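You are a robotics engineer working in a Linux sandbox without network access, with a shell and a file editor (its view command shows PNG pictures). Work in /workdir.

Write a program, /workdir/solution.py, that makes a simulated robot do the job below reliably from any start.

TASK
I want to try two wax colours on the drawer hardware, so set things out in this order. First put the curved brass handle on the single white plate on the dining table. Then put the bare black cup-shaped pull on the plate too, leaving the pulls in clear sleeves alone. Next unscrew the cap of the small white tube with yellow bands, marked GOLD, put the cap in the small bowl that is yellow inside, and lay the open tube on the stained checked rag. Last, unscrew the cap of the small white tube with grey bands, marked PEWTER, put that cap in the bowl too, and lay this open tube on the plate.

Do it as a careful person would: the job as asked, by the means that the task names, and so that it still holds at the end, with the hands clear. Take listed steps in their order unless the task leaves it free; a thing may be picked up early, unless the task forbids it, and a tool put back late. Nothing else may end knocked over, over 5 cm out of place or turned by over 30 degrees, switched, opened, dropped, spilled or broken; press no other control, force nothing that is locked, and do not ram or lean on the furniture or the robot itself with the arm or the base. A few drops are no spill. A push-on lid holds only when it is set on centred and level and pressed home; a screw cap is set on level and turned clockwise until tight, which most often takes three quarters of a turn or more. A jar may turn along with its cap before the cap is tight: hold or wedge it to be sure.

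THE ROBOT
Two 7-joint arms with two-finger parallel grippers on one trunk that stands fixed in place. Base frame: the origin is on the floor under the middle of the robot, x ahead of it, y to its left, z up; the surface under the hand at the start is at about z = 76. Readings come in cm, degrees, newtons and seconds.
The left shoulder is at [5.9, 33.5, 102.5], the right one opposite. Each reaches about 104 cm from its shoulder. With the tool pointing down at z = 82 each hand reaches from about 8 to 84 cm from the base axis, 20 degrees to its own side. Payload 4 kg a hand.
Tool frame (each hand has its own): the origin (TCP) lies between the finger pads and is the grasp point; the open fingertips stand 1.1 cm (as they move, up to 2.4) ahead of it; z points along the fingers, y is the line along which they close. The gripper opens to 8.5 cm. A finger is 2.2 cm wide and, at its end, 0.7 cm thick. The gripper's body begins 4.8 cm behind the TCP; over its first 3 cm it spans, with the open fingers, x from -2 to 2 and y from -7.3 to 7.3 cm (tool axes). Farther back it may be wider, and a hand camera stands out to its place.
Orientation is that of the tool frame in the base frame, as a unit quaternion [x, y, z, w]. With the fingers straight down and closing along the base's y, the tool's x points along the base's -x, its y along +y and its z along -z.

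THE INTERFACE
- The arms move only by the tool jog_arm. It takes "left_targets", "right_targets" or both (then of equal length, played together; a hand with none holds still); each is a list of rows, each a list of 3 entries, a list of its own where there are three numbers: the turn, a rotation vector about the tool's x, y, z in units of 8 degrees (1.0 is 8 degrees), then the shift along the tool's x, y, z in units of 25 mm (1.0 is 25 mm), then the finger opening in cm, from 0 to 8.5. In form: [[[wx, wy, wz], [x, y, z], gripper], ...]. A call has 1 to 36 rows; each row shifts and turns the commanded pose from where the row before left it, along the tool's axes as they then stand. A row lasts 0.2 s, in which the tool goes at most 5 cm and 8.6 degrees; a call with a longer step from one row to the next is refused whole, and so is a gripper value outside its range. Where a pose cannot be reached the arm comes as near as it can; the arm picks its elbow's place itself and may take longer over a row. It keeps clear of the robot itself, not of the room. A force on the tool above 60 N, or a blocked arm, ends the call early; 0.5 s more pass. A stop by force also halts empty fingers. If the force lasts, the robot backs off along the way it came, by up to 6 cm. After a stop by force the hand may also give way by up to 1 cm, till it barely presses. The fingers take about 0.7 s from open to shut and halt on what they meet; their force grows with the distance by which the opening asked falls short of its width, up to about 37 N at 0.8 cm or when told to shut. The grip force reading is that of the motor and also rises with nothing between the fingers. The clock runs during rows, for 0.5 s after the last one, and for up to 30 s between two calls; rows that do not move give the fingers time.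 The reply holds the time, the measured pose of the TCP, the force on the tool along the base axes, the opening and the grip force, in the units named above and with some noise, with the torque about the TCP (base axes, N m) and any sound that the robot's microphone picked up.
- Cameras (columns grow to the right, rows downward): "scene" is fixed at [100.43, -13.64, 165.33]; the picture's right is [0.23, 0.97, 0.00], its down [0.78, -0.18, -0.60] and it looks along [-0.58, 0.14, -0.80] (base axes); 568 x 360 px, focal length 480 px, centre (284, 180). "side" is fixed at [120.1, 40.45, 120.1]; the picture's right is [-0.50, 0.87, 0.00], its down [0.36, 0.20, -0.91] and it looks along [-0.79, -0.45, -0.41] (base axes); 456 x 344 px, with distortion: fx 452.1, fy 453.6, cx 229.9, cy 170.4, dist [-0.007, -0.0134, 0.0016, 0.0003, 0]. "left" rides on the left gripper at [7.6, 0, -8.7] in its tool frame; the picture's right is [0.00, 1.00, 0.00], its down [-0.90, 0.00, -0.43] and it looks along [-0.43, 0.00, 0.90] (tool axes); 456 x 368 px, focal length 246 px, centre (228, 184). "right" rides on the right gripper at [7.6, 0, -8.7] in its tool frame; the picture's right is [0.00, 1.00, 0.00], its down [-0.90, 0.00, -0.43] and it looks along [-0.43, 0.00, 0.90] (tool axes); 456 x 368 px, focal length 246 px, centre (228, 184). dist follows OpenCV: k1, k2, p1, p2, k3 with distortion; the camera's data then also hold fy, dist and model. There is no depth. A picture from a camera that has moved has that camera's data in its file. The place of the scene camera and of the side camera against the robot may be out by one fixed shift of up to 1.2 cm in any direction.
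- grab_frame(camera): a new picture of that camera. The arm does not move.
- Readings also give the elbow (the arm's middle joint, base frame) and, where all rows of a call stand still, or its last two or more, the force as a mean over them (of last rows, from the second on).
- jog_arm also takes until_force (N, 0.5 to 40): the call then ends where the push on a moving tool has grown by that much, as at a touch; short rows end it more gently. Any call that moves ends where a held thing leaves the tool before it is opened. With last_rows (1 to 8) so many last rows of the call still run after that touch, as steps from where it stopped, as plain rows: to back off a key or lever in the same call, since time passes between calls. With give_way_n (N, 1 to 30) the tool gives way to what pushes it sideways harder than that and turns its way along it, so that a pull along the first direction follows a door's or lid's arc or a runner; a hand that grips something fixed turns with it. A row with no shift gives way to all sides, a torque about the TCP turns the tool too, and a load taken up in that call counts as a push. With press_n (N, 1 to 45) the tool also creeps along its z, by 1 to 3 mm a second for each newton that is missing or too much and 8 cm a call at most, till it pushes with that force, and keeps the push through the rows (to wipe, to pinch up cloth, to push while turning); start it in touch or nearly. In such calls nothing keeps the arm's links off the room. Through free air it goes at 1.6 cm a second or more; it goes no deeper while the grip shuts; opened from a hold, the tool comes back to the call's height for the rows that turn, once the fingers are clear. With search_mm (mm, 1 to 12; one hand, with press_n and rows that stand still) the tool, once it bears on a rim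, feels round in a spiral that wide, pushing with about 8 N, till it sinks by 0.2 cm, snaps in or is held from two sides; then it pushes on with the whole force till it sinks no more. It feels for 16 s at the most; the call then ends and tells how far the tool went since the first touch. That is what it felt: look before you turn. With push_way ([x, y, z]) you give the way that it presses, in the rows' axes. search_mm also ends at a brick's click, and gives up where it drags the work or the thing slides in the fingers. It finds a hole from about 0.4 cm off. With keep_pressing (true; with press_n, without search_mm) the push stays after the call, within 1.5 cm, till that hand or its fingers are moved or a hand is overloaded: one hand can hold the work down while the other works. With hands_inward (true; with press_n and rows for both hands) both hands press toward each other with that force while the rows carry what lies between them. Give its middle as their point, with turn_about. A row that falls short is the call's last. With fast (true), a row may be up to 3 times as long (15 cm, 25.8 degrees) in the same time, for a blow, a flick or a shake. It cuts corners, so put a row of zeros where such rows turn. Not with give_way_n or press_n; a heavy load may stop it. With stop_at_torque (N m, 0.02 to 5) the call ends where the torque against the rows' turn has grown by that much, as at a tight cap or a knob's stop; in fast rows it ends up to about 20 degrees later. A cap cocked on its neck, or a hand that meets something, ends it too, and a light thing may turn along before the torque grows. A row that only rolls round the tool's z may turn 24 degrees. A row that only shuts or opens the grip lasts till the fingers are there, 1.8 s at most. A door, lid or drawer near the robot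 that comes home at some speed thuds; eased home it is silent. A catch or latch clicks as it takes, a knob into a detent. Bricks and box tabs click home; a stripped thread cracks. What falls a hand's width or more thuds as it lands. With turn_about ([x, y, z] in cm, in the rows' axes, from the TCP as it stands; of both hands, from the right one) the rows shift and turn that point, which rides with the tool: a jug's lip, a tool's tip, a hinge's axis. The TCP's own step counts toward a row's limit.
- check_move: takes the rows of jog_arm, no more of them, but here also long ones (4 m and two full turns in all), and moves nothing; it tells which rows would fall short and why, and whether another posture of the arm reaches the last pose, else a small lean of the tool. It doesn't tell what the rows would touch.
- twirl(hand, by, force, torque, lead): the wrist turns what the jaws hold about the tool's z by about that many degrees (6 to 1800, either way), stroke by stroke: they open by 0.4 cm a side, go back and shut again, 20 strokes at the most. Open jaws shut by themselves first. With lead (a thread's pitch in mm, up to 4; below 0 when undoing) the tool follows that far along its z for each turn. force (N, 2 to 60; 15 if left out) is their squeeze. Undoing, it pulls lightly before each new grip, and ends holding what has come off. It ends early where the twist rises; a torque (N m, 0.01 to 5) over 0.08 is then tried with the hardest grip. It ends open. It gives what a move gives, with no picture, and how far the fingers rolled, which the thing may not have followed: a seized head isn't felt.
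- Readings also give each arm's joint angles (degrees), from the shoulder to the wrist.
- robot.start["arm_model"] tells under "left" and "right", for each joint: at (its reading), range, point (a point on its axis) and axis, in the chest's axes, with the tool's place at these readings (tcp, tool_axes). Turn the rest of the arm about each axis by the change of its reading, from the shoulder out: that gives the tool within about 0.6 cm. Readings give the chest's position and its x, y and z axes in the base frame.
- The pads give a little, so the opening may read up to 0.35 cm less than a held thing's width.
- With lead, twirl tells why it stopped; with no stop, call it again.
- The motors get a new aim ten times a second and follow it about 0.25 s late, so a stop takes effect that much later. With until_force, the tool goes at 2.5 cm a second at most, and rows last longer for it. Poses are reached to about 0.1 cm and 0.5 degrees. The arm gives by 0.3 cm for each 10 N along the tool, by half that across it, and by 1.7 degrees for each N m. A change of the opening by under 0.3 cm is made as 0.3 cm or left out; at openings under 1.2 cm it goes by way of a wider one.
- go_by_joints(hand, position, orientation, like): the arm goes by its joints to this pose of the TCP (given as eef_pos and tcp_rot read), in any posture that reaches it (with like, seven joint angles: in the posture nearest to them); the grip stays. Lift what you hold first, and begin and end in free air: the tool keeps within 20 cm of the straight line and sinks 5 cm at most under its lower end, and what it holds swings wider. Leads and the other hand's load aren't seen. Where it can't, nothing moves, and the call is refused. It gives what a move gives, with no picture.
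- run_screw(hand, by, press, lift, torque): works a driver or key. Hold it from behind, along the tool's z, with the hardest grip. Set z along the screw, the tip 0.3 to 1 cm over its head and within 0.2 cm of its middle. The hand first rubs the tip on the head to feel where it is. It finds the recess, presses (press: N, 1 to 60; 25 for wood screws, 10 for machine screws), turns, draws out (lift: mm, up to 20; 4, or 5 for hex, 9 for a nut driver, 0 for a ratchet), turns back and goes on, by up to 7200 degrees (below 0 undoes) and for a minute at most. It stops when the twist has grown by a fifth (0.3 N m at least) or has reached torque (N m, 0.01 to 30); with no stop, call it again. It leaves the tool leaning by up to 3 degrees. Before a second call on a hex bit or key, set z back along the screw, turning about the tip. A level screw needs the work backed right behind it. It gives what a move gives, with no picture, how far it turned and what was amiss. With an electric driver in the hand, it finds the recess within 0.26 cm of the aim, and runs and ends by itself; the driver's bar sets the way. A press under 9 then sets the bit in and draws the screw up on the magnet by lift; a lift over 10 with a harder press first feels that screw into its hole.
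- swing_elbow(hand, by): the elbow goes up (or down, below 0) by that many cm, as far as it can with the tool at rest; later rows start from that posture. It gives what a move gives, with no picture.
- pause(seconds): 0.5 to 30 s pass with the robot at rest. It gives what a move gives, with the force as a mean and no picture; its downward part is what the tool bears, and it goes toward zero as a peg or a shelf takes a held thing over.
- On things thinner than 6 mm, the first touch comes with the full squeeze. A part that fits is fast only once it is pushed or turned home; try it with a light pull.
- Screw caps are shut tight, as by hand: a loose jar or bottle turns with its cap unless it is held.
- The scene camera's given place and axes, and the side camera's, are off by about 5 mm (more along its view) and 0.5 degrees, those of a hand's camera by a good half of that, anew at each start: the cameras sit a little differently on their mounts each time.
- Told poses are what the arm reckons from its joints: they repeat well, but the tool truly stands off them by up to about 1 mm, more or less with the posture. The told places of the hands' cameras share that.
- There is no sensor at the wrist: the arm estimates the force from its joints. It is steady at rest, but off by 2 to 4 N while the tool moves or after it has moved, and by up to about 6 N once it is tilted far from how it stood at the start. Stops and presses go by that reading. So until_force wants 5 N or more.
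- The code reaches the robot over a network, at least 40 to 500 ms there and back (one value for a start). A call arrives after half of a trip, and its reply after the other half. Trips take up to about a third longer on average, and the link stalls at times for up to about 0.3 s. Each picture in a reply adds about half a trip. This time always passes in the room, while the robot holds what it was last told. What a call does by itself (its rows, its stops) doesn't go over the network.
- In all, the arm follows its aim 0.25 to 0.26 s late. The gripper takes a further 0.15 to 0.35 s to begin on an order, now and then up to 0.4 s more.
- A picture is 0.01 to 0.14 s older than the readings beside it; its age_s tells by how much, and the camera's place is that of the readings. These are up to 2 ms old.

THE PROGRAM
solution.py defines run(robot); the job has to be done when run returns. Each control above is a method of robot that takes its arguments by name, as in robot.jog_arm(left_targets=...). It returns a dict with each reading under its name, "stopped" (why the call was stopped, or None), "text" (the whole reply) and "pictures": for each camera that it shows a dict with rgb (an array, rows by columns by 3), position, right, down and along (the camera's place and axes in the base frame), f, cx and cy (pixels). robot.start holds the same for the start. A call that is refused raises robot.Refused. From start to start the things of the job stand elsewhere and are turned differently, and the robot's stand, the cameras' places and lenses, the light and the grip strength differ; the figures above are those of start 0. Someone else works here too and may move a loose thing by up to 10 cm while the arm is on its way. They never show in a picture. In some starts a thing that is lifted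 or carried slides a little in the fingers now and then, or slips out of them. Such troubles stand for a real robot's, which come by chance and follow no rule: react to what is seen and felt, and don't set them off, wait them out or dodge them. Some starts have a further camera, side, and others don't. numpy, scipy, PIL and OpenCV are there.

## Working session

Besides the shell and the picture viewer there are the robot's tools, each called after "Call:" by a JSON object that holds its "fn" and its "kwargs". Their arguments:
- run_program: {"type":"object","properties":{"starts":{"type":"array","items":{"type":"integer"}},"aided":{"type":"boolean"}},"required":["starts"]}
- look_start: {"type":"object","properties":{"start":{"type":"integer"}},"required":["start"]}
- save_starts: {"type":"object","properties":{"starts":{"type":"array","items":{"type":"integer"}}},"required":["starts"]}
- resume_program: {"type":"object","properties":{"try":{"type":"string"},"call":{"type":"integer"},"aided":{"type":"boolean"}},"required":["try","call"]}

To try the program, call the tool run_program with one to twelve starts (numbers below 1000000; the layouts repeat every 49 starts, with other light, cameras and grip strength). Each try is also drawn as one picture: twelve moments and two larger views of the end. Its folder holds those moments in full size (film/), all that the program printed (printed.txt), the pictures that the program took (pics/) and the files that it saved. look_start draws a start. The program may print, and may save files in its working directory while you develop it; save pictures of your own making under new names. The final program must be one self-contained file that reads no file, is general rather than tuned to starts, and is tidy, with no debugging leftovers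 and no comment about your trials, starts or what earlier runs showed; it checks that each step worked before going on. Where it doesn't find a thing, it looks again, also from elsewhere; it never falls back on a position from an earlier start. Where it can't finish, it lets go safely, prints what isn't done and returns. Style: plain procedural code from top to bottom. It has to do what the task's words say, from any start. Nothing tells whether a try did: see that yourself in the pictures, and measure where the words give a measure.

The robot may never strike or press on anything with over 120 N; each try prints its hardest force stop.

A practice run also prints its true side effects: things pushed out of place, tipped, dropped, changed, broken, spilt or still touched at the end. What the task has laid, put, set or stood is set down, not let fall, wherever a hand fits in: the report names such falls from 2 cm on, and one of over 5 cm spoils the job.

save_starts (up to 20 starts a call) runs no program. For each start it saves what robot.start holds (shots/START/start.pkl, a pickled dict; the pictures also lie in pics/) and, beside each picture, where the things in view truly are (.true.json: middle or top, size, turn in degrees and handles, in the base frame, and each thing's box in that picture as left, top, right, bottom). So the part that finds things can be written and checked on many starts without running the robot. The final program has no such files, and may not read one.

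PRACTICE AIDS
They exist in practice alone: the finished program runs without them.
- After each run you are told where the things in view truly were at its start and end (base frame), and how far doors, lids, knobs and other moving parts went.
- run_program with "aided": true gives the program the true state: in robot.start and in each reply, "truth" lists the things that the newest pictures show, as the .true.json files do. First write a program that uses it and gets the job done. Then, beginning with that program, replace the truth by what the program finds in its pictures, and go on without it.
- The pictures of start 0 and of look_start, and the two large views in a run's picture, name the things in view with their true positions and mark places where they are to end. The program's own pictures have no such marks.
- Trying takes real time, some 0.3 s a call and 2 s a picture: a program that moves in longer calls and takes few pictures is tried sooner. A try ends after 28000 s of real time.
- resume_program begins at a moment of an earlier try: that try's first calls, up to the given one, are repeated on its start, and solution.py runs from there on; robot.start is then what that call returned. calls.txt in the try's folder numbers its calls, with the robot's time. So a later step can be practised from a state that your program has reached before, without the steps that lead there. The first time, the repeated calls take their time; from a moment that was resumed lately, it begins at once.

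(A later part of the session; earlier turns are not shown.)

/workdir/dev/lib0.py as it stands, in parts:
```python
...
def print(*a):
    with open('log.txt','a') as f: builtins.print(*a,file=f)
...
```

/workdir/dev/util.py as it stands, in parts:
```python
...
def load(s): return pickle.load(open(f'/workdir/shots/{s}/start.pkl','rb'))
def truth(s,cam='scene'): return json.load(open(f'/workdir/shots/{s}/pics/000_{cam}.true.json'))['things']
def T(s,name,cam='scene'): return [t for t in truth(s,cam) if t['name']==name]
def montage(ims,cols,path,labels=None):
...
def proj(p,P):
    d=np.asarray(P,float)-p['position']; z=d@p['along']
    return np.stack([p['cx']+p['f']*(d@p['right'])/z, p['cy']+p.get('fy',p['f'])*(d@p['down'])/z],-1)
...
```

View /workdir/start0/pics/000_scene.png

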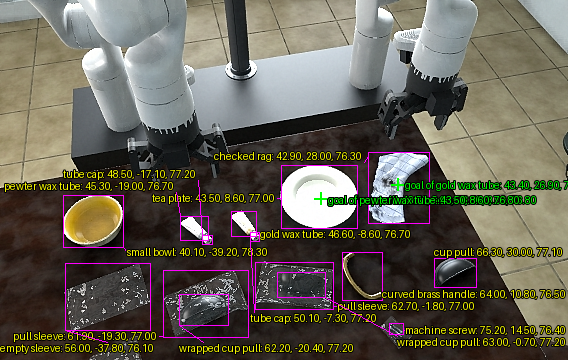

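```bash
cd /workdir/dev; python3 -c "
from util import *
ims=[];lab=[]
for s in [1,5,12,22,30,31]:
    d=load(s)['pictures']
    ims+= [d['scene']['rgb']]; lab+=[s]
montage(ims,3,'/workdir/view/a.png',lab)
d=load(0)
print(d.keys())
print(d['arm_model'])
for s in range(39):
    print(s,*[ (n.split()[-1] if 'tube' not in n else n[:4], [ (t['centre'][0],t['centre'][1],t.get('yaw')) for t in (T(s,n) or T(s,n,'left') or T(s,n,'right'))][:1]) for n in ['curved brass handle','cup pull','tea plate','small bowl']])
"
```

```text
dict_keys(['stopped', 'text', 'clock', 'left_eef_pos', 'left_tcp_rot', 'left_ft_force', 'left_moment', 'left_finger_gap', 'left_grip_force', 'left_joint angles', 'left_elbow', 'right_eef_pos', 'right_tcp_rot', 'right_ft_force', 'right_moment', 'right_finger_gap', 'right_grip_force', 'right_joint angles', 'right_elbow', 'chest position', 'chest axes', 'pictures', 'arm_model'])
{'left': {'at': [-8.91, 22.52, -30.53, 87.81, 11.73, 73.01, 156.78], 'range': [[-175.0, 175.0], [-126.0, 126.0], [-175.0, 175.0], [2.0, 145.0], [-175.0, 175.0], [-117.0, 117.0], [-175.0, 175.0]], 'point': [[6.0, 33.0, -12.84], [5.92, 33.53, 0.0], [13.78, 35.41, 19.43], [21.53, 36.07, 38.99], [39.63, 27.64, 32.98], [48.93, 23.64, 29.86], [48.89, 23.64, 13.12]], 'axis': [[0.0, 0.0, -1.0], [-0.1549, 0.9879, 0.0], [0.3784, 0.0593, 0.9238], [0.3301, 0.9237, -0.1945], [0.8786, -0.376, -0.2944], [0.3934, 0.9194, -0.0002], [-0.0022, 0.0007, -1.0]], 'slides': [False, False, False, False, False, False, False], 'tcp': [48.85, 23.65, -1.09], 'tool_axes': [[-1.0, -0.001, 0.0022], [-0.001, 1.0, 0.0007], [-0.0022, 0.0007, -1.0]]}, 'right': {'at': [-7.51, 30.45, -44.24, 77.01, 21.01, 80.84, 143.91], 'range': [[-175.0, 175.0], [-126.0, 126.0], [-175.0, 175.0], [2.0, 145.0], [-175.0, 175.0], [-117.0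, 117.0], [-175.0, 175.0]], 'point': [[6.0, -33.0, -12.84], [5.93, -33.53, 0.0], [16.42, -35.56, 18.14], [26.67, -36.45, 36.5], [42.99, -23.85, 33.39], [51.43, -17.69, 31.69], [51.42, -17.68, 14.95]], 'axis': [[0.0, 0.0, 1.0], [0.1307, 0.9914, 0.0], [-0.5024, 0.0662, -0.8621], [-0.5026, 0.7889, 0.3536], [-0.7984, -0.5805, 0.1601], [-0.5881, 0.8088, -0.0004], [0.0004, 0.0008, 1.0]], 'slides': [False, False, False, False, False, False, False], 'tcp': [51.41, -17.7, 0.74], 'tool_axes': [[-1.0, 0.0012, 0.0004], [0.0012, 1.0, -0.0008], [-0.0004, -0.0008, -1.0]]}}
0 ('handle', [(64.0, 10.8, -166.0)]) ('pull', [(66.3, 30.0, 103.0)]) ('plate', [(43.5, 8.6, 6.0)]) ('bowl', [(40.1, -39.2, -133.0)])
1 ('handle', [(68.9, 6.0, -39.0)]) ('pull', [(64.7, 22.1, -86.0)]) ('plate', [(41.9, -6.0, 180.0)]) ('bowl', [(44.3, -55.0, 37.0)])
2 ('handle', [(63.5, 23.2, 171.0)]) ('pull', [(68.5, 9.5, -98.0)]) ('plate', [(30.0, -8.4, 89.0)]) ('bowl', [(30.6, -58.1, -52.0)])
3 ('handle', [(60.1, 6.2, -20.0)]) ('pull', [(61.3, 25.1, 121.0)]) ('plate', [(38.1, 0.4, -179.0)]) ('bowl', [(42.3, -58.6, 112.0)])
4 ('handle', [(67.6, 12.6, -163.0)]) ('pull', [(64.2, 30.2, 66.0)]) ('plate', [(43.9, 7.0, 153.0)]) ('bowl', [(34.2, -44.0, -135.0)])
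5 ('handle', [(66.6, 8.2, -25.0)]) ('pull', [(64.4, 28.5, -66.0)]) ('plate', [(38.5, -0.2, -89.0)]) ('bowl', [(36.0, -42.1, -129.0)])
6 ('handle', [(56.4, 8.5, -104.0)]) ('pull', [(55.0, 25.7, 94.0)]) ('plate', [(31.9, 4.0, 91.0)]) ('bowl', [(33.4, -42.8, -103.0)])
7 ('handle', [(60.1, 6.2, -20.0)]) ('pull', [(66.3, 26.8, 77.0)]) ('plate', [(40.0, 3.0, -90.0)]) ('bowl', [(30.9, -28.7, 5.0)])
8 ('handle', [(59.4, 18.2, -84.0)]) ('pull', [(60.6, 29.3, -1.0)]) ('plate', [(42.9, 2.7, 173.0)]) ('bowl', [(27.7, -50.5, 175.0)])
9 ('handle', [(60.1, 26.1, -62.0)]) ('pull', [(60.3, 8.5, -159.0)]) ('plate', [(35.7, 2.4, -172.0)]) ('bowl', [(41.2, -49.0, -105.0)])
10 ('handle', [(63.5, 31.7, 31.0)]) ('pull', [(72.3, 21.1, -171.0)]) ('plate', [(43.3, 8.5, -84.0)]) ('bowl', [(30.3, -20.4, 22.0)])
11 ('handle', [(52.0, 12.5, -107.0)]) ('pull', [(64.3, 15.5, -22.0)]) ('plate', [(33.5, 7.6, -7.0)]) ('bowl', [(28.3, -43.4, -104.0)])
12 ('handle', [(50.2, 10.7, 3.0)]) ('pull', [(59.5, 21.8, 32.0)]) ('plate', [(30.6, 0.7, -175.0)]) ('bowl', [(34.9, -44.2, -88.0)])
13 ('handle', [(57.1, 7.2, -158.0)]) ('pull', [(76.3, -7.2, 158.0)]) ('plate', [(34.8, 2.4, -99.0)]) ('bowl', [(35.2, -47.7, 70.0)])
14 ('handle', [(69.4, 5.8, -91.0)]) ('pull', [(68.5, 21.0, 78.0)]) ('plate', [(42.3, -1.4, -180.0)]) ('bowl', [(45.6, -43.8, -85.0)])
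15 ('handle', [(51.4, -1.1, -71.0)]) ('pull', [(57.9, 13.5, 172.0)]) ('plate', [(30.1, -10.6, -101.0)]) ('bowl', [(27.9, -34.5, -174.0)])
16 ('handle', [(63.8, 7.0, -1.0)]) ('pull', [(64.3, 21.6, 139.0)]) ('plate', [(33.6, 3.9, 1.0)]) ('bowl', [(31.9, -45.7, 146.0)])
17 ('handle', [(61.4, 9.3, -38.0)]) ('pull', [(61.4, 28.6, 3.0)]) ('plate', [(33.0, 1.3, -4.0)]) ('bowl', [(39.7, -39.7, 97.0)])
18 ('handle', [(57.2, 15.5, 98.0)]) ('pull', [(73.6, 3.4, 83.0)]) ('plate', [(37.2, 7.6, -173.0)]) ('bowl', [(38.6, -31.2, -76.0)])
19 ('handle', [(60.6, 15.5, -22.0)]) ('pull', [(56.7, 26.8, -95.0)]) ('plate', [(33.9, 2.0, 27.0)]) ('bowl', [(32.3, -19.1, 74.0)])
20 ('handle', [(69.5, 6.7, 176.0)]) ('pull', [(70.7, 15.8, -9.0)]) ('plate', [(39.6, 3.5, 9.0)]) ('bowl', [(39.4, -57.0, -97.0)])
21 ('handle', [(52.8, 5.7, -164.0)]) ('pull', [(63.3, 17.8, -158.0)]) ('plate', [(33.5, 1.9, 106.0)]) ('bowl', [(28.7, -21.4, -18.0)])
22 ('handle', [(77.5, -14.4, 89.0)]) ('pull', [(65.8, 6.7, 155.0)]) ('plate', [(39.5, -4.7, 178.0)]) ('bowl', [(29.1, -37.8, -2.0)])
23 ('handle', [(63.2, 11.2, 179.0)]) ('pull', [(63.4, 19.9, 127.0)]) ('plate', [(30.5, -3.1, 86.0)]) ('bowl', [(39.3, -55.5, 179.0)])
24 ('handle', [(72.9, 3.2, 94.0)]) ('pull', [(57.0, 28.1, -107.0)]) ('plate', [(37.7, 8.0, 15.0)]) ('bowl', [(30.6, -28.2, -57.0)])
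25 ('handle', [(57.1, 23.6, 103.0)]) ('pull', [(64.3, 9.9, -51.0)]) ('plate', [(31.9, 2.9, 103.0)]) ('bowl', [(37.0, -46.5, -162.0)])
26 ('handle', [(74.1, -7.7, -83.0)]) ('pull', [(56.8, 18.9, 107.0)]) ('plate', [(31.1, -3.7, 166.0)]) ('bowl', [(29.9, -41.0, 137.0)])
27 ('handle', [(68.7, 1.9, 164.0)]) ('pull', [(55.8, 5.2, 176.0)]) ('plate', [(35.4, -5.3, -166.0)]) ('bowl', [(44.9, -43.6, -71.0)])
28 ('handle', [(75.7, -1.9, 8.0)]) ('pull', [(62.8, 12.2, 2.0)]) ('plate', [(30.3, -15.8, -9.0)]) ('bowl', [(30.5, -43.1, -29.0)])
29 ('handle', [(73.3, -2.1, -93.0)]) ('pull', [(59.6, 25.0, -65.0)]) ('plate', [(40.0, 8.0, -90.0)]) ('bowl', [(31.7, -13.5, 171.0)])
30 ('handle', [(84.5, -6.5, -93.0)]) ('pull', [(68.8, 18.5, 60.0)]) ('plate', [(35.3, -4.6, -4.0)]) ('bowl', [(33.8, -54.7, -82.0)])
31 ('handle', [(69.4, 9.5, 179.0)]) ('pull', [(81.7, 3.1, 35.0)]) ('plate', [(45.0, 8.0, -90.0)]) ('bowl', [(40.0, -38.3, 157.0)])
32 ('handle', [(75.8, -7.7, 90.0)]) ('pull', [(52.2, 9.2, -158.0)]) ('plate', [(31.9, 1.5, 92.0)]) ('bowl', [(31.6, -55.5, 40.0)])
33 ('handle', [(69.5, 14.6, 164.0)]) ('pull', [(66.9, 24.7, -1.0)]) ('plate', [(50.1, 0.3, 178.0)]) ('bowl', [(41.0, -49.2, 106.0)])
34 ('handle', [(73.5, -10.5, 97.0)]) ('pull', [(59.0, 13.1, 57.0)]) ('plate', [(31.8, 2.2, -15.0)]) ('bowl', [(37.5, -42.2, -150.0)])
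35 ('handle', [(59.4, 7.2, 98.0)]) ('pull', [(56.5, 24.2, -70.0)]) ('plate', [(30.6, -7.1, -1.0)]) ('bowl', [(29.4, -38.6, 100.0)])
36 ('handle', [(74.0, -1.5, 73.0)]) ('pull', [(64.7, 12.4, 78.0)]) ('plate', [(37.7, 1.2, 1.0)]) ('bowl', [(40.9, -48.1, -9.0)])
37 ('handle', [(52.0, 3.2, -93.0)]) ('pull', [(78.4, 5.2, -88.0)]) ('plate', [(30.3, 1.1, -173.0)]) ('bowl', [(29.4, -50.9, 111.0)])
38 ('handle', [(74.8, -1.6, -138.0)]) ('pull', [(58.4, 8.3, -140.0)]) ('plate', [(31.6, 1.5, 171.0)]) ('bowl', [(32.3, -50.2, -19.0)])
```

View /workdir/view/a.png

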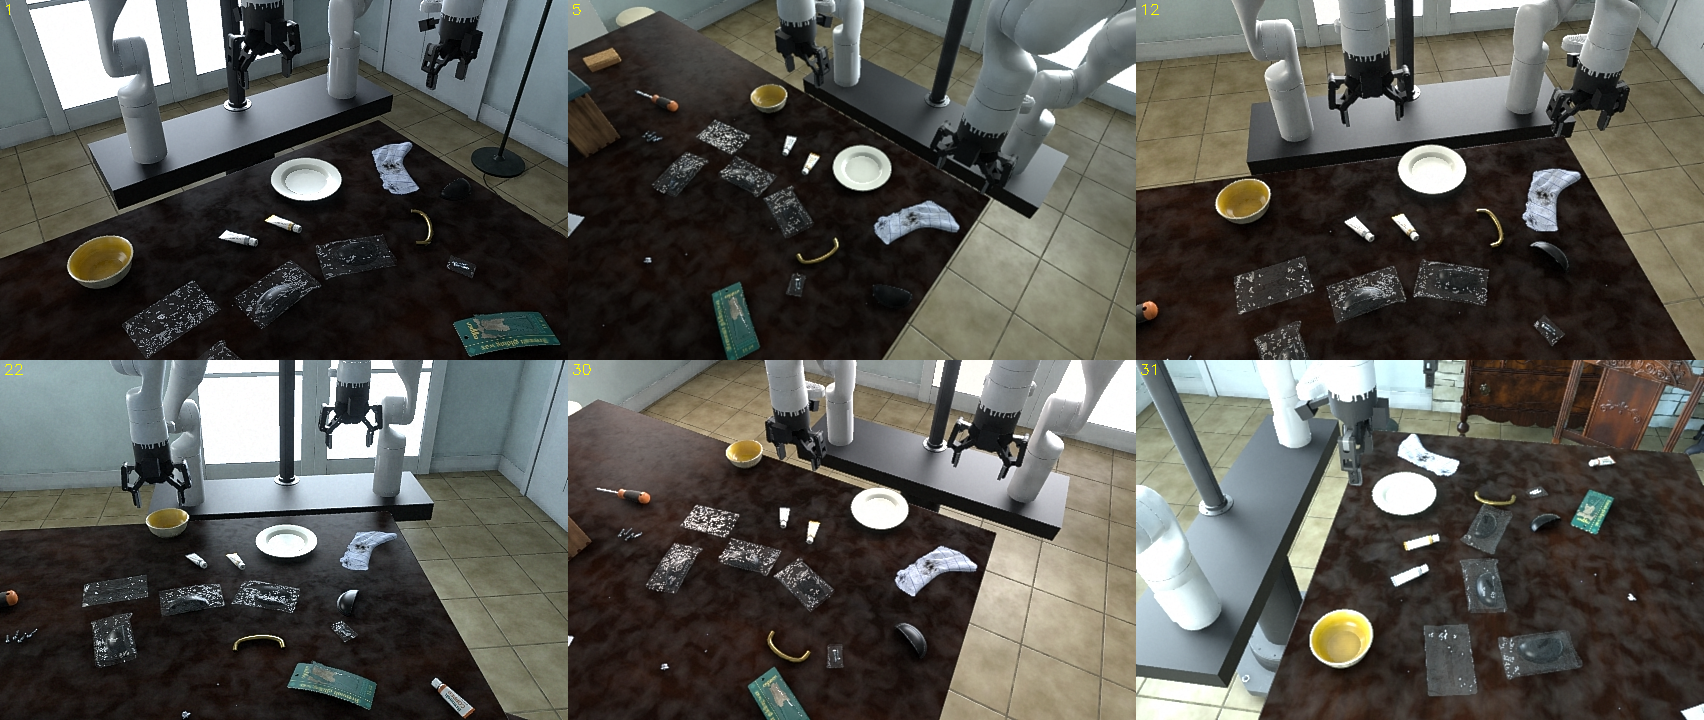

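```bash
cd /workdir/dev; python3 -c "
from util import *
ims=[];lab=[]
for s in [1,5,12,22,30,31]:
    d=load(s)['pictures']
    ims+= [d['left']['rgb'],d['right']['rgb']]; lab+=[s,s]
montage(ims,4,'/workdir/view/a.png',lab)
from scipy.spatial.transform import Rotation as Rot
for s in range(0,39,3):
    d=load(s)
    for h in ['left','right']:
        p=d['pictures'][h]; R=Rot.from_quat(d[h+'_tcp_rot']).as_matrix()
        print(s,h,np.round(R.T@(np.array(p['position'])-d[h+'_eef_pos']),2),np.round(R.T@p['along'],3),np.round(R.T@p['right'],3),p['f'],p['cx'],p['cy'],p['rgb'].shape,[k for k in p if k not in ('rgb','position','right','down','along','f','cx','cy')])
"
```

```text
0 left [ 7.73  0.   -8.57] [-0.431  0.002  0.902] [ 0.001  1.    -0.001] 245.6 228.0 184.0 (368, 456, 3) ['age_s']
0 right [ 7.68 -0.07 -8.58] [-0.431 -0.     0.903] [0.001 1.    0.001] 245.6 228.0 184.0 (368, 456, 3) ['age_s']
3 left [ 7.73 -0.08 -8.51] [-0.429 -0.001  0.903] [-0.001  1.     0.   ] 245.6 228.0 184.0 (368, 456, 3) ['age_s']
3 right [ 7.6  -0.07 -8.54] [-0.43  -0.001  0.903] [-0.001  1.     0.001] 245.6 228.0 184.0 (368, 456, 3) ['age_s']
6 left [ 7.53 -0.09 -8.53] [-0.429  0.001  0.903] [-0.001  1.    -0.002] 245.6 228.0 184.0 (368, 456, 3) ['age_s']
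6 right [ 7.56  0.05 -8.54] [-0.429  0.002  0.903] [-0.     1.    -0.002] 245.6 228.0 184.0 (368, 456, 3) ['age_s']
9 left [ 7.72  0.15 -8.53] [-0.431 -0.     0.902] [0.    1.    0.001] 245.6 228.0 184.0 (368, 456, 3) ['age_s']
9 right [ 7.7  -0.01 -8.54] [-0.43   0.     0.903] [0.001 1.    0.   ] 245.6 228.0 184.0 (368, 456, 3) ['age_s']
12 left [ 7.51  0.03 -8.51] [-0.431 -0.001  0.902] [-0.001  1.     0.   ] 245.6 228.0 184.0 (368, 456, 3) ['age_s']
12 right [ 7.64  0.07 -8.56] [-0.432 -0.001  0.902] [0.    1.    0.001] 245.6 228.0 184.0 (368, 456, 3) ['age_s']
15 left [ 7.51  0.   -8.52] [-0.429  0.     0.903] [-0.002  1.    -0.001] 245.6 228.0 184.0 (368, 456, 3) ['age_s']
15 right [ 7.61  0.06 -8.57] [-0.43  -0.001  0.903] [-0.001  1.     0.   ] 245.6 228.0 184.0 (368, 456, 3) ['age_s']
18 left [ 7.58 -0.1  -8.54] [-0.431 -0.002  0.902] [-0.001  1.     0.001] 245.6 228.0 184.0 (368, 456, 3) ['age_s']
18 right [ 7.58  0.03 -8.55] [-0.431 -0.     0.902] [-0.  1.  0.] 245.6 228.0 184.0 (368, 456, 3) ['age_s']
21 left [ 7.73  0.06 -8.59] [-0.43   0.     0.903] [-0.     1.    -0.001] 245.6 228.0 184.0 (368, 456, 3) ['age_s']
21 right [ 7.66 -0.04 -8.58] [-0.43  -0.     0.903] [0. 1. 0.] 245.6 228.0 184.0 (368, 456, 3) ['age_s']
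24 left [ 7.64 -0.15 -8.49] [-0.43   0.     0.903] [0.002 1.    0.   ] 245.6 228.0 184.0 (368, 456, 3) ['age_s']
24 right [ 7.53 -0.03 -8.54] [-0.43   0.001  0.903] [0.001 1.    0.   ] 245.6 228.0 184.0 (368, 456, 3) ['age_s']
27 left [ 7.54  0.1  -8.54] [-0.43  -0.     0.903] [0. 1. 0.] 245.6 228.0 184.0 (368, 456, 3) ['age_s']
27 right [ 7.7   0.06 -8.52] [-0.431 -0.001  0.902] [0.001 1.    0.002] 245.6 228.0 184.0 (368, 456, 3) ['age_s']
30 left [ 7.66 -0.04 -8.47] [-0.429  0.002  0.903] [-0.001  1.    -0.003] 245.6 228.0 184.0 (368, 456, 3) ['age_s']
30 right [ 7.62 -0.08 -8.57] [-0.429  0.002  0.903] [ 0.001  1.    -0.002] 245.6 228.0 184.0 (368, 456, 3) ['age_s']
33 left [ 7.57 -0.05 -8.56] [-0.432 -0.001  0.902] [0.    1.    0.001] 245.6 228.0 184.0 (368, 456, 3) ['age_s']
33 right [ 7.59  0.02 -8.56] [-0.432  0.     0.902] [0.001 1.    0.   ] 245.6 228.0 184.0 (368, 456, 3) ['age_s']
36 left [ 7.58  0.05 -8.57] [-0.431  0.002  0.902] [ 0.     1.    -0.002] 245.6 228.0 184.0 (368, 456, 3) ['age_s']
36 right [ 7.65  0.01 -8.57] [-0.432  0.001  0.902] [ 0.001  1.    -0.   ] 245.6 228.0 184.0 (368, 456, 3) ['age_s']
```

View /workdir/view/a.png

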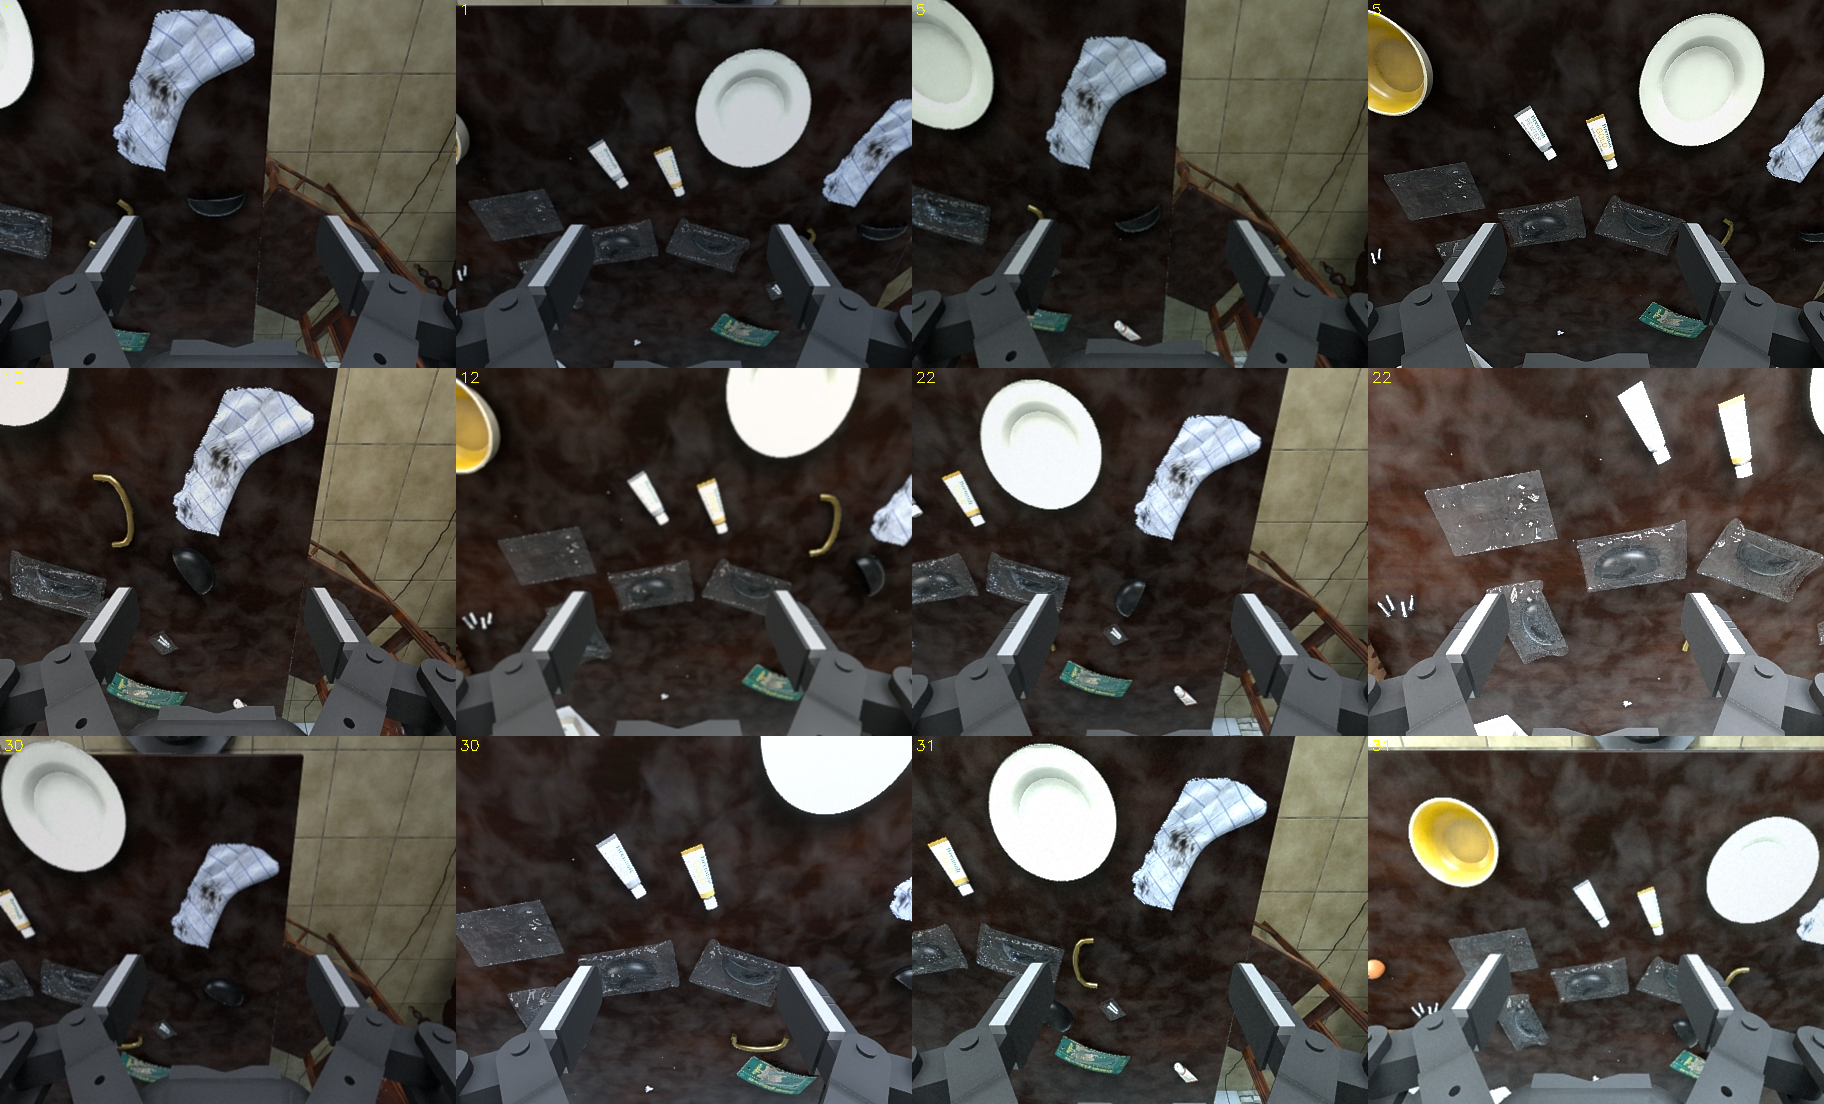

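```bash
cd /workdir/dev; cat > calib.py <<'E'
from util import *
from scipy.spatial.transform import Rotation as Rot
from scipy import ndimage, optimize
import itertools
def samp(im,uv): return ndimage.map_coordinates(im,[uv[...,1]-.5,uv[...,0]-.5],order=1,mode='nearest')
def padpts(y0=4.25,y1=4.95,z0=-2.6,z1=1.1,x=1.1,e=.07):
    ins=[];out=[]
    for s in (1,-1):
        for z in np.linspace(z0+.2,z1-.2,8):
            ins+= [[x,s*(y0+e),z],[x,s*(y1-e),z]]; out+=[[x,s*(y0-e),z],[x,s*(y1+e),z]]
        for y in np.linspace(y0+.12,y1-.12,5):
            ins+= [[x,s*y,z0+e],[x,s*y,z1-e*1.5]]; out+=[[x,s*y,z0-e],[x,s*y,z1+e*1.5]]
    return np.array(ins),np.array(out)
def toolcam(d,h):
    p=dict(d['pictures'][h]); R=Rot.from_quat(d[h+'_tcp_rot']).as_matrix()
    p['position']=R.T@(np.array(p['position'])-d[h+'_eef_pos'])
    for k in('right','down','along'): p[k]=R.T@p[k]
    return p,R
def fit(p,ins,out,t0=None):
    g=cv2.GaussianBlur(p['rgb'].min(2).astype(np.float32),(0,0),.7)
    t=np.zeros(3) if t0 is None else t0
    for step,n in ((.1,8),(.025,4))[t0 is not None:]:
        D=t+step*np.array(list(itertools.product(range(-n,n+1),repeat=3)))
        s=np.clip(samp(g,proj(p,ins[None]-D[:,None]))-samp(g,proj(p,out[None]-D[:,None])),0,None).mean(1)
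        t=D[s.argmax()]
    return t,s.max()
if __name__=='__main__':
    P=[(s,h,*toolcam(load(s),h)) for s in range(39) for h in('left','right')]
    ts=[fit(p,*padpts()) for s,h,p,R in P]
    A=np.array([t for t,_ in ts]); print(A.mean(0),A.std(0),np.abs(A).max(0),np.round([s for _,s in ts]))
    def cost(v): return -np.mean([fit(p,*padpts(4.25,v[0],v[1],1.1),t0=t[0])[1] for (s,h,p,R),t in list(zip(P,ts))[::4]])
    for y1 in (4.85,4.9,4.95,5.0,5.05): print(y1,[round(cost([y1,z0]),1) for z0 in(-2.8,-2.7,-2.6,-2.5,-2.4,-2.3)])
    print([load(s)['left_finger_gap'] for s in range(10)])
E
time python3 calib.py
```

```text
[-0.00416667  0.02083333  0.17788462] [0.20359024 0.16924685 0.3064473 ] [0.55  0.475 0.775] [65. 81. 61. 61. 73. 90. 65. 94. 52. 75. 52. 74. 76. 72. 78. 80. 59. 73.
 72. 77. 62. 76. 75. 79. 76. 71. 81. 73. 64. 73. 82. 86. 89. 87. 66. 83.
 79. 73. 67. 87. 66. 81. 80. 61. 77. 77. 96. 66. 72. 81. 78. 78. 77. 78.
 68. 82. 73. 81. 66. 82. 54. 87. 80. 75. 70. 66. 71. 88. 82. 83. 71. 75.
 75. 57. 91. 64. 92. 84.]
4.85 [np.float32(-72.4), np.float32(-75.4), np.float32(-76.9), np.float32(-79.9), np.float32(-89.8), np.float32(-89.5)]
4.9 [np.float32(-73.0), np.float32(-75.8), np.float32(-76.5), np.float32(-79.2), np.float32(-89.8), np.float32(-91.4)]
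4.95 [np.float32(-71.8), np.float32(-73.1), np.float32(-71.8), np.float32(-78.4), np.float32(-87.9), np.float32(-87.8)]
5.0 [np.float32(-67.6), np.float32(-67.2), np.float32(-67.6), np.float32(-74.2), np.float32(-83.7), np.float32(-81.3)]
5.05 [np.float32(-58.6), np.float32(-58.4), np.float32(-58.6), np.float32(-63.2), np.float32(-73.7), np.float32(-71.3)]
[8.53, 8.53, 8.51, 8.52, 8.53, 8.53, 8.51, 8.5, 8.51, 8.52]
real	0m9.729s
user	0m8.814s
sys	0m0.848s
```

```bash
cd /workdir/dev; cat > calib2.py <<'E'
from calib import *
P=[(s,h,*toolcam(load(s),h)) for s in range(39) for h in('left','right')]
G=dict(y0=4.26,y1=4.89,z0=-2.35,z1=1.1)
ts=[fit(p,*padpts(**G)) for s,h,p,R in P]
A=np.array([t for t,_ in ts]); print(A.mean(0),A.std(0),np.abs(A).max(0),min(s for _,s in ts))
E0=[];E1=[]
for (s,h,p,R),(t,_) in zip(P,ts):
    q=dict(load(s)['pictures'][h]); c=np.array(T(s,'tea plate')[0]['centre']); 
    a=np.linspace(0,2*np.pi,60,endpoint=False); U=np.stack([np.cos(a),np.sin(a),0*a],1)
    c[2]=77.9
    uv=proj(q,c+9.5*U)
    if uv.min()<1 or uv[:,0].max()>455 or uv[:,1].max()>215: continue
    res=[]
    for tt in (0*t,t):
        q2=dict(q); q2['position']=np.array(q['position'])+R@tt
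        rr=np.arange(7.5,9.6,.02)
        v=samp(q['rgb'].mean(2),proj(q2,c+rr[None,:,None]*U[:,None]))
        th=(v[:,:10].mean(1)+v[:,-10:].mean(1))/2
        r=rr[0]+.02*(v>th[:,None]).sum(1)
        sol=np.linalg.lstsq(np.c_[U[:,:2],np.ones(60)],r,rcond=None)[0]; res.append(sol)
    E0.append(res[0]);E1.append(res[1])
E0=np.array(E0);E1=np.array(E1)
print(len(E0),E0.mean(0),E0.std(0),E1.mean(0),E1.std(0))
ims=[]
for (s,h,p,R),(t,_) in list(zip(P,ts))[:6]:
    im=cv2.resize(p['rgb'],None,fx=4,fy=4,interpolation=cv2.INTER_CUBIC)
    for X in padpts(**G,e=0)[0]:
        u_=proj(p,X-t)*4; cv2.circle(im,(int(u_[0]),int(u_[1])),1,(255,0,0),-1)
    ims+=[im[800:1250,240:620],im[800:1250,1200:1600]]
montage(ims,4,'/workdir/view/a.png')
E
python3 calib2.py
```

```text
[-0.09775641  0.02179487  0.28910256] [0.20432761 0.16719591 0.30179988] [0.525 0.475 0.9  ] 73.70505
5 [-0.16024292 -0.01263028  8.52193333] [0.1963114  0.28527988 0.05237659] [-0.09157399 -0.01443067  8.40953333] [0.08959512 0.27484467 0.02940794]
```

View /workdir/view/a.png

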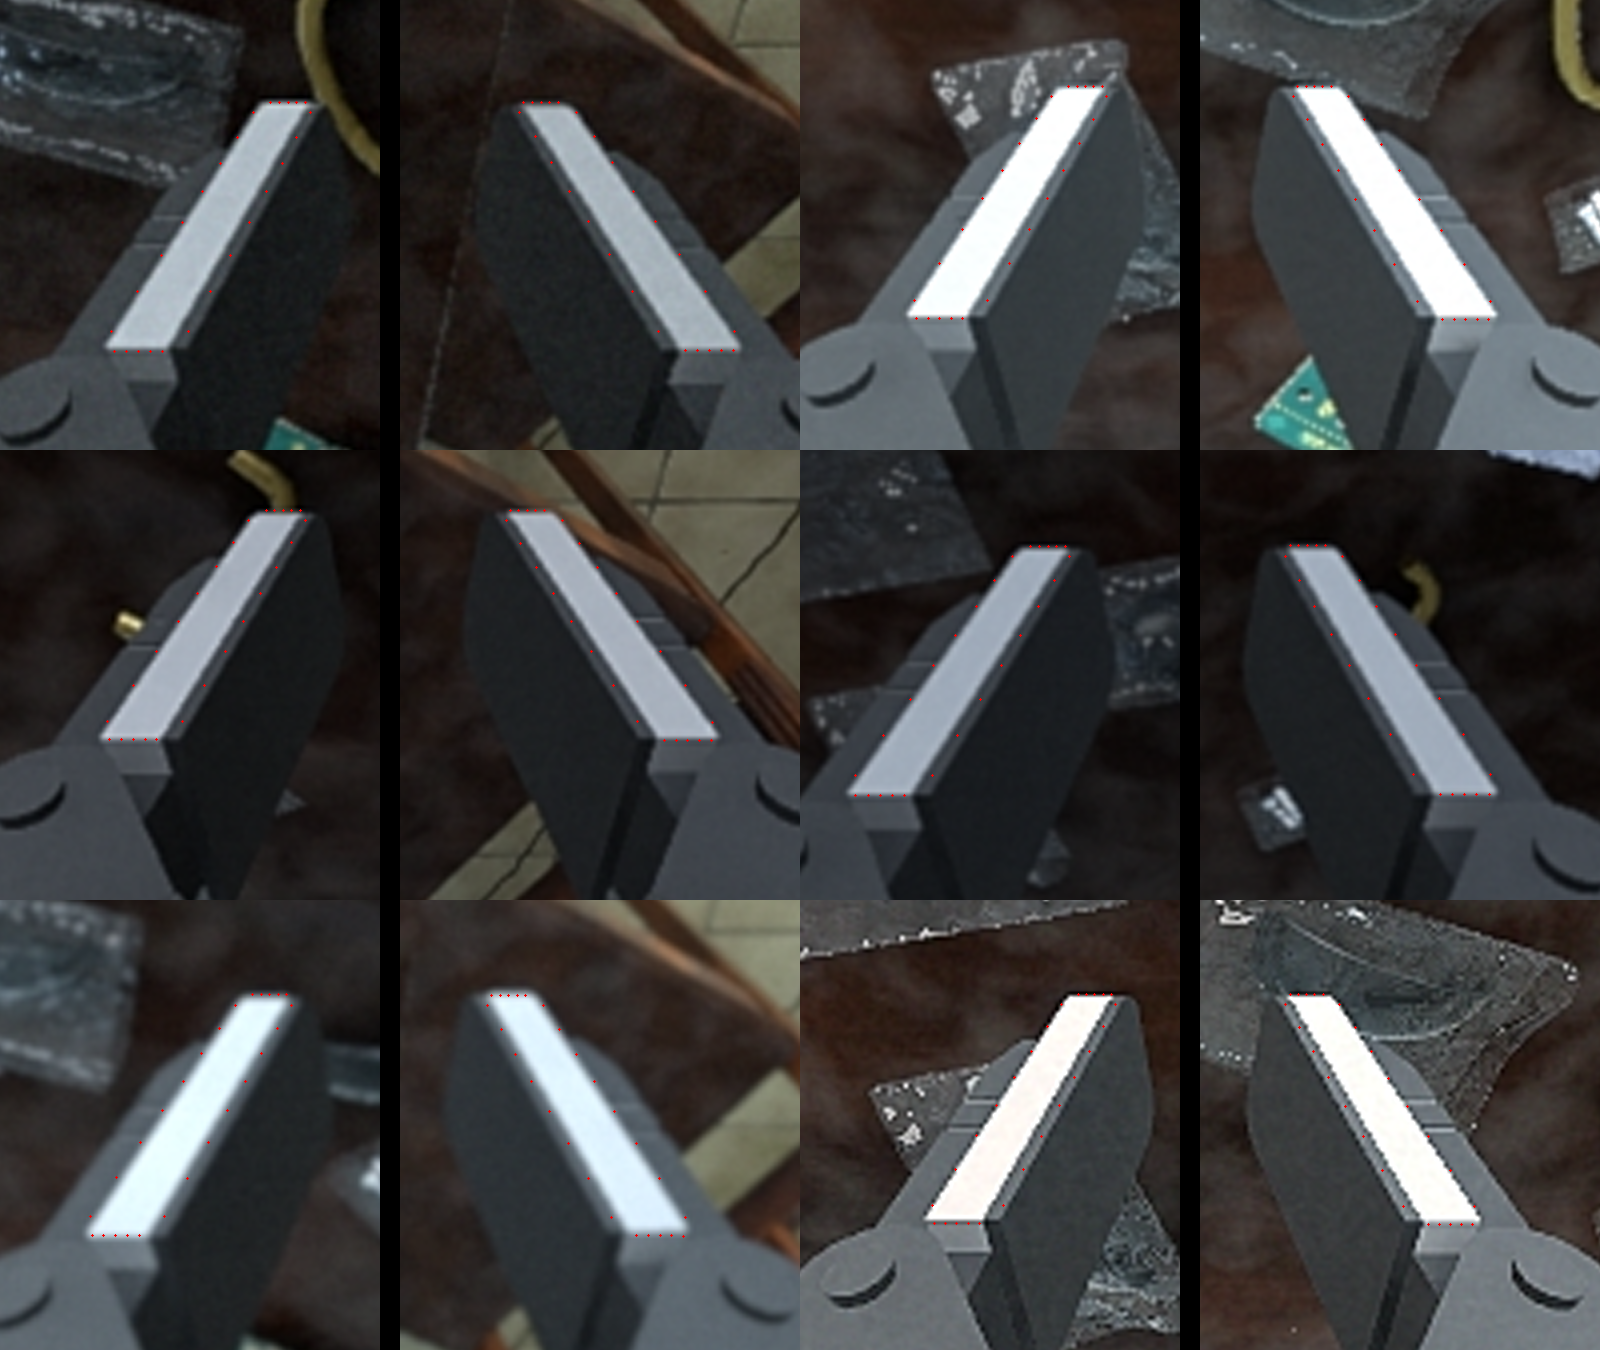

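```bash
cd /workdir/dev; df -h /workdir | tail -1; python3 -c "
from util import *
for s in range(0,39,4):
    d=load(s); print(s,d['chest position'],d['arm_model']['left']['point'][1],T(s,'tea plate')[0]['foot_top_z'],T(s,'tea plate')[0]['size'],[t['size'] for t in T(s,'small bowl')+T(s,'cup pull')+T(s,'gold wax tube')])
names={}
for s in range(39):
    for c in ['scene','left','right','side']:
        try:
            for t in truth(s,c): names.setdefault(t['name'],[]).append((s,t['centre'],t.get('size'),t.get('foot_top_z')))
        except FileNotFoundError: pass
for n,v in names.items(): print(n,len(v),v[0])
ims=[load(s)['pictures']['side']['rgb'] for s in range(39) if 'side' in load(s)['pictures']][:8]
montage(ims,4,'/workdir/view/a.png')
"
```

```text
/dev/vda        252G  1.7G   80G   3% /
0 [0.01, 0.01, 102.47] [5.92, 33.53, 0.0] [76.0, 78.0] [17.0, 17.0, 2.0] [[12.0, 11.7, 4.6], [9.6, 4.0, 2.3], [2.8, 1.9, 7.8]]
4 [0.01, -0.01, 102.47] [5.66, 33.41, 0.0] [76.0, 78.0] [17.0, 17.0, 2.0] [[12.0, 11.7, 4.6], [9.6, 4.0, 2.3], [2.8, 1.9, 7.8]]
8 [-0.0, -0.01, 102.48] [5.77, 33.49, 0.0] [76.0, 78.0] [17.0, 17.0, 2.0] [[12.0, 11.7, 4.6], [9.6, 4.0, 2.3], [2.8, 1.9, 7.8]]
12 [-0.0, 0.02, 102.48] [5.72, 33.46, 0.0] [76.0, 78.0] [17.0, 17.0, 2.0] [[12.0, 11.7, 4.6], [9.6, 4.0, 2.3], [2.8, 1.9, 7.8]]
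16 [0.02, -0.01, 102.47] [5.87, 33.52, 0.0] [76.0, 78.0] [17.0, 17.0, 2.0] [[12.0, 11.7, 4.6], [9.6, 4.0, 2.3], [2.8, 1.9, 7.8]]
20 [-0.02, 0.0, 102.48] [5.98, 33.54, 0.0] [76.0, 78.0] [17.0, 17.0, 2.0] [[12.0, 11.7, 4.6], [9.6, 4.0, 2.3], [2.8, 1.9, 7.8]]
24 [-0.0, 0.0, 102.49] [5.77, 33.49, 0.0] [76.0, 78.0] [17.0, 17.0, 2.0] [[12.0, 11.7, 4.6], [9.6, 4.0, 2.3], [2.8, 1.9, 7.8]]
28 [-0.02, 0.01, 102.47] [5.89, 33.53, 0.0] [76.0, 78.0] [17.0, 17.0, 2.0] [[12.0, 11.7, 4.6], [9.6, 4.0, 2.3], [2.8, 1.9, 7.8]]
32 [0.0, -0.02, 102.49] [5.85, 33.52, 0.0] [76.0, 78.0] [17.0, 17.0, 2.0] [[12.0, 11.7, 4.6], [9.6, 4.0, 2.3], [2.8, 1.9, 7.8]]
36 [0.01, 0.03, 102.49] [5.76, 33.48, 0.0] [76.0, 78.0] [17.0, 17.0, 2.0] [[12.0, 11.7, 4.6], [9.6, 4.0, 2.3], [2.8, 1.9, 7.8]]
curved brass handle 156 (0, [64.0, 10.8, 76.5], [11.1, 4.3, 1.4], [75.8, 77.2])
tea plate 156 (0, [43.5, 8.6, 77.0], [17.0, 17.0, 2.0], [76.0, 78.0])
cup pull 156 (0, [66.3, 30.0, 77.1], [9.6, 4.0, 2.3], [76.0, 78.3])
gold wax tube 156 (0, [46.6, -8.6, 76.7], [2.8, 1.9, 7.8], [75.1, 78.3])
small bowl 156 (0, [40.1, -39.2, 78.3], [12.0, 11.7, 4.6], [76.0, 80.6])
checked rag 156 (0, [42.9, 28.0, 76.3], None, None)
pewter wax tube 156 (0, [45.3, -19.0, 76.7], [2.8, 1.9, 7.8], [75.1, 78.3])
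tube cap 312 (0, [48.5, -17.1, 77.2], [1.5, 1.5, 1.4], [76.2, 78.1])
pull sleeve 388 (0, [61.9, -19.3, 77.0], None, None)
wrapped cup pull 380 (0, [62.2, -20.4, 77.2], [9.6, 4.0, 2.3], [76.0, 78.3])
empty sleeve 128 (0, [56.0, -37.8, 76.1], None, None)
machine screw 132 (0, [75.2, 14.5, 76.4], [2.8, 0.8, 0.8], [75.8, 76.9])
screw bag 48 (1, [80.8, 4.2, 76.4], None, None)
```

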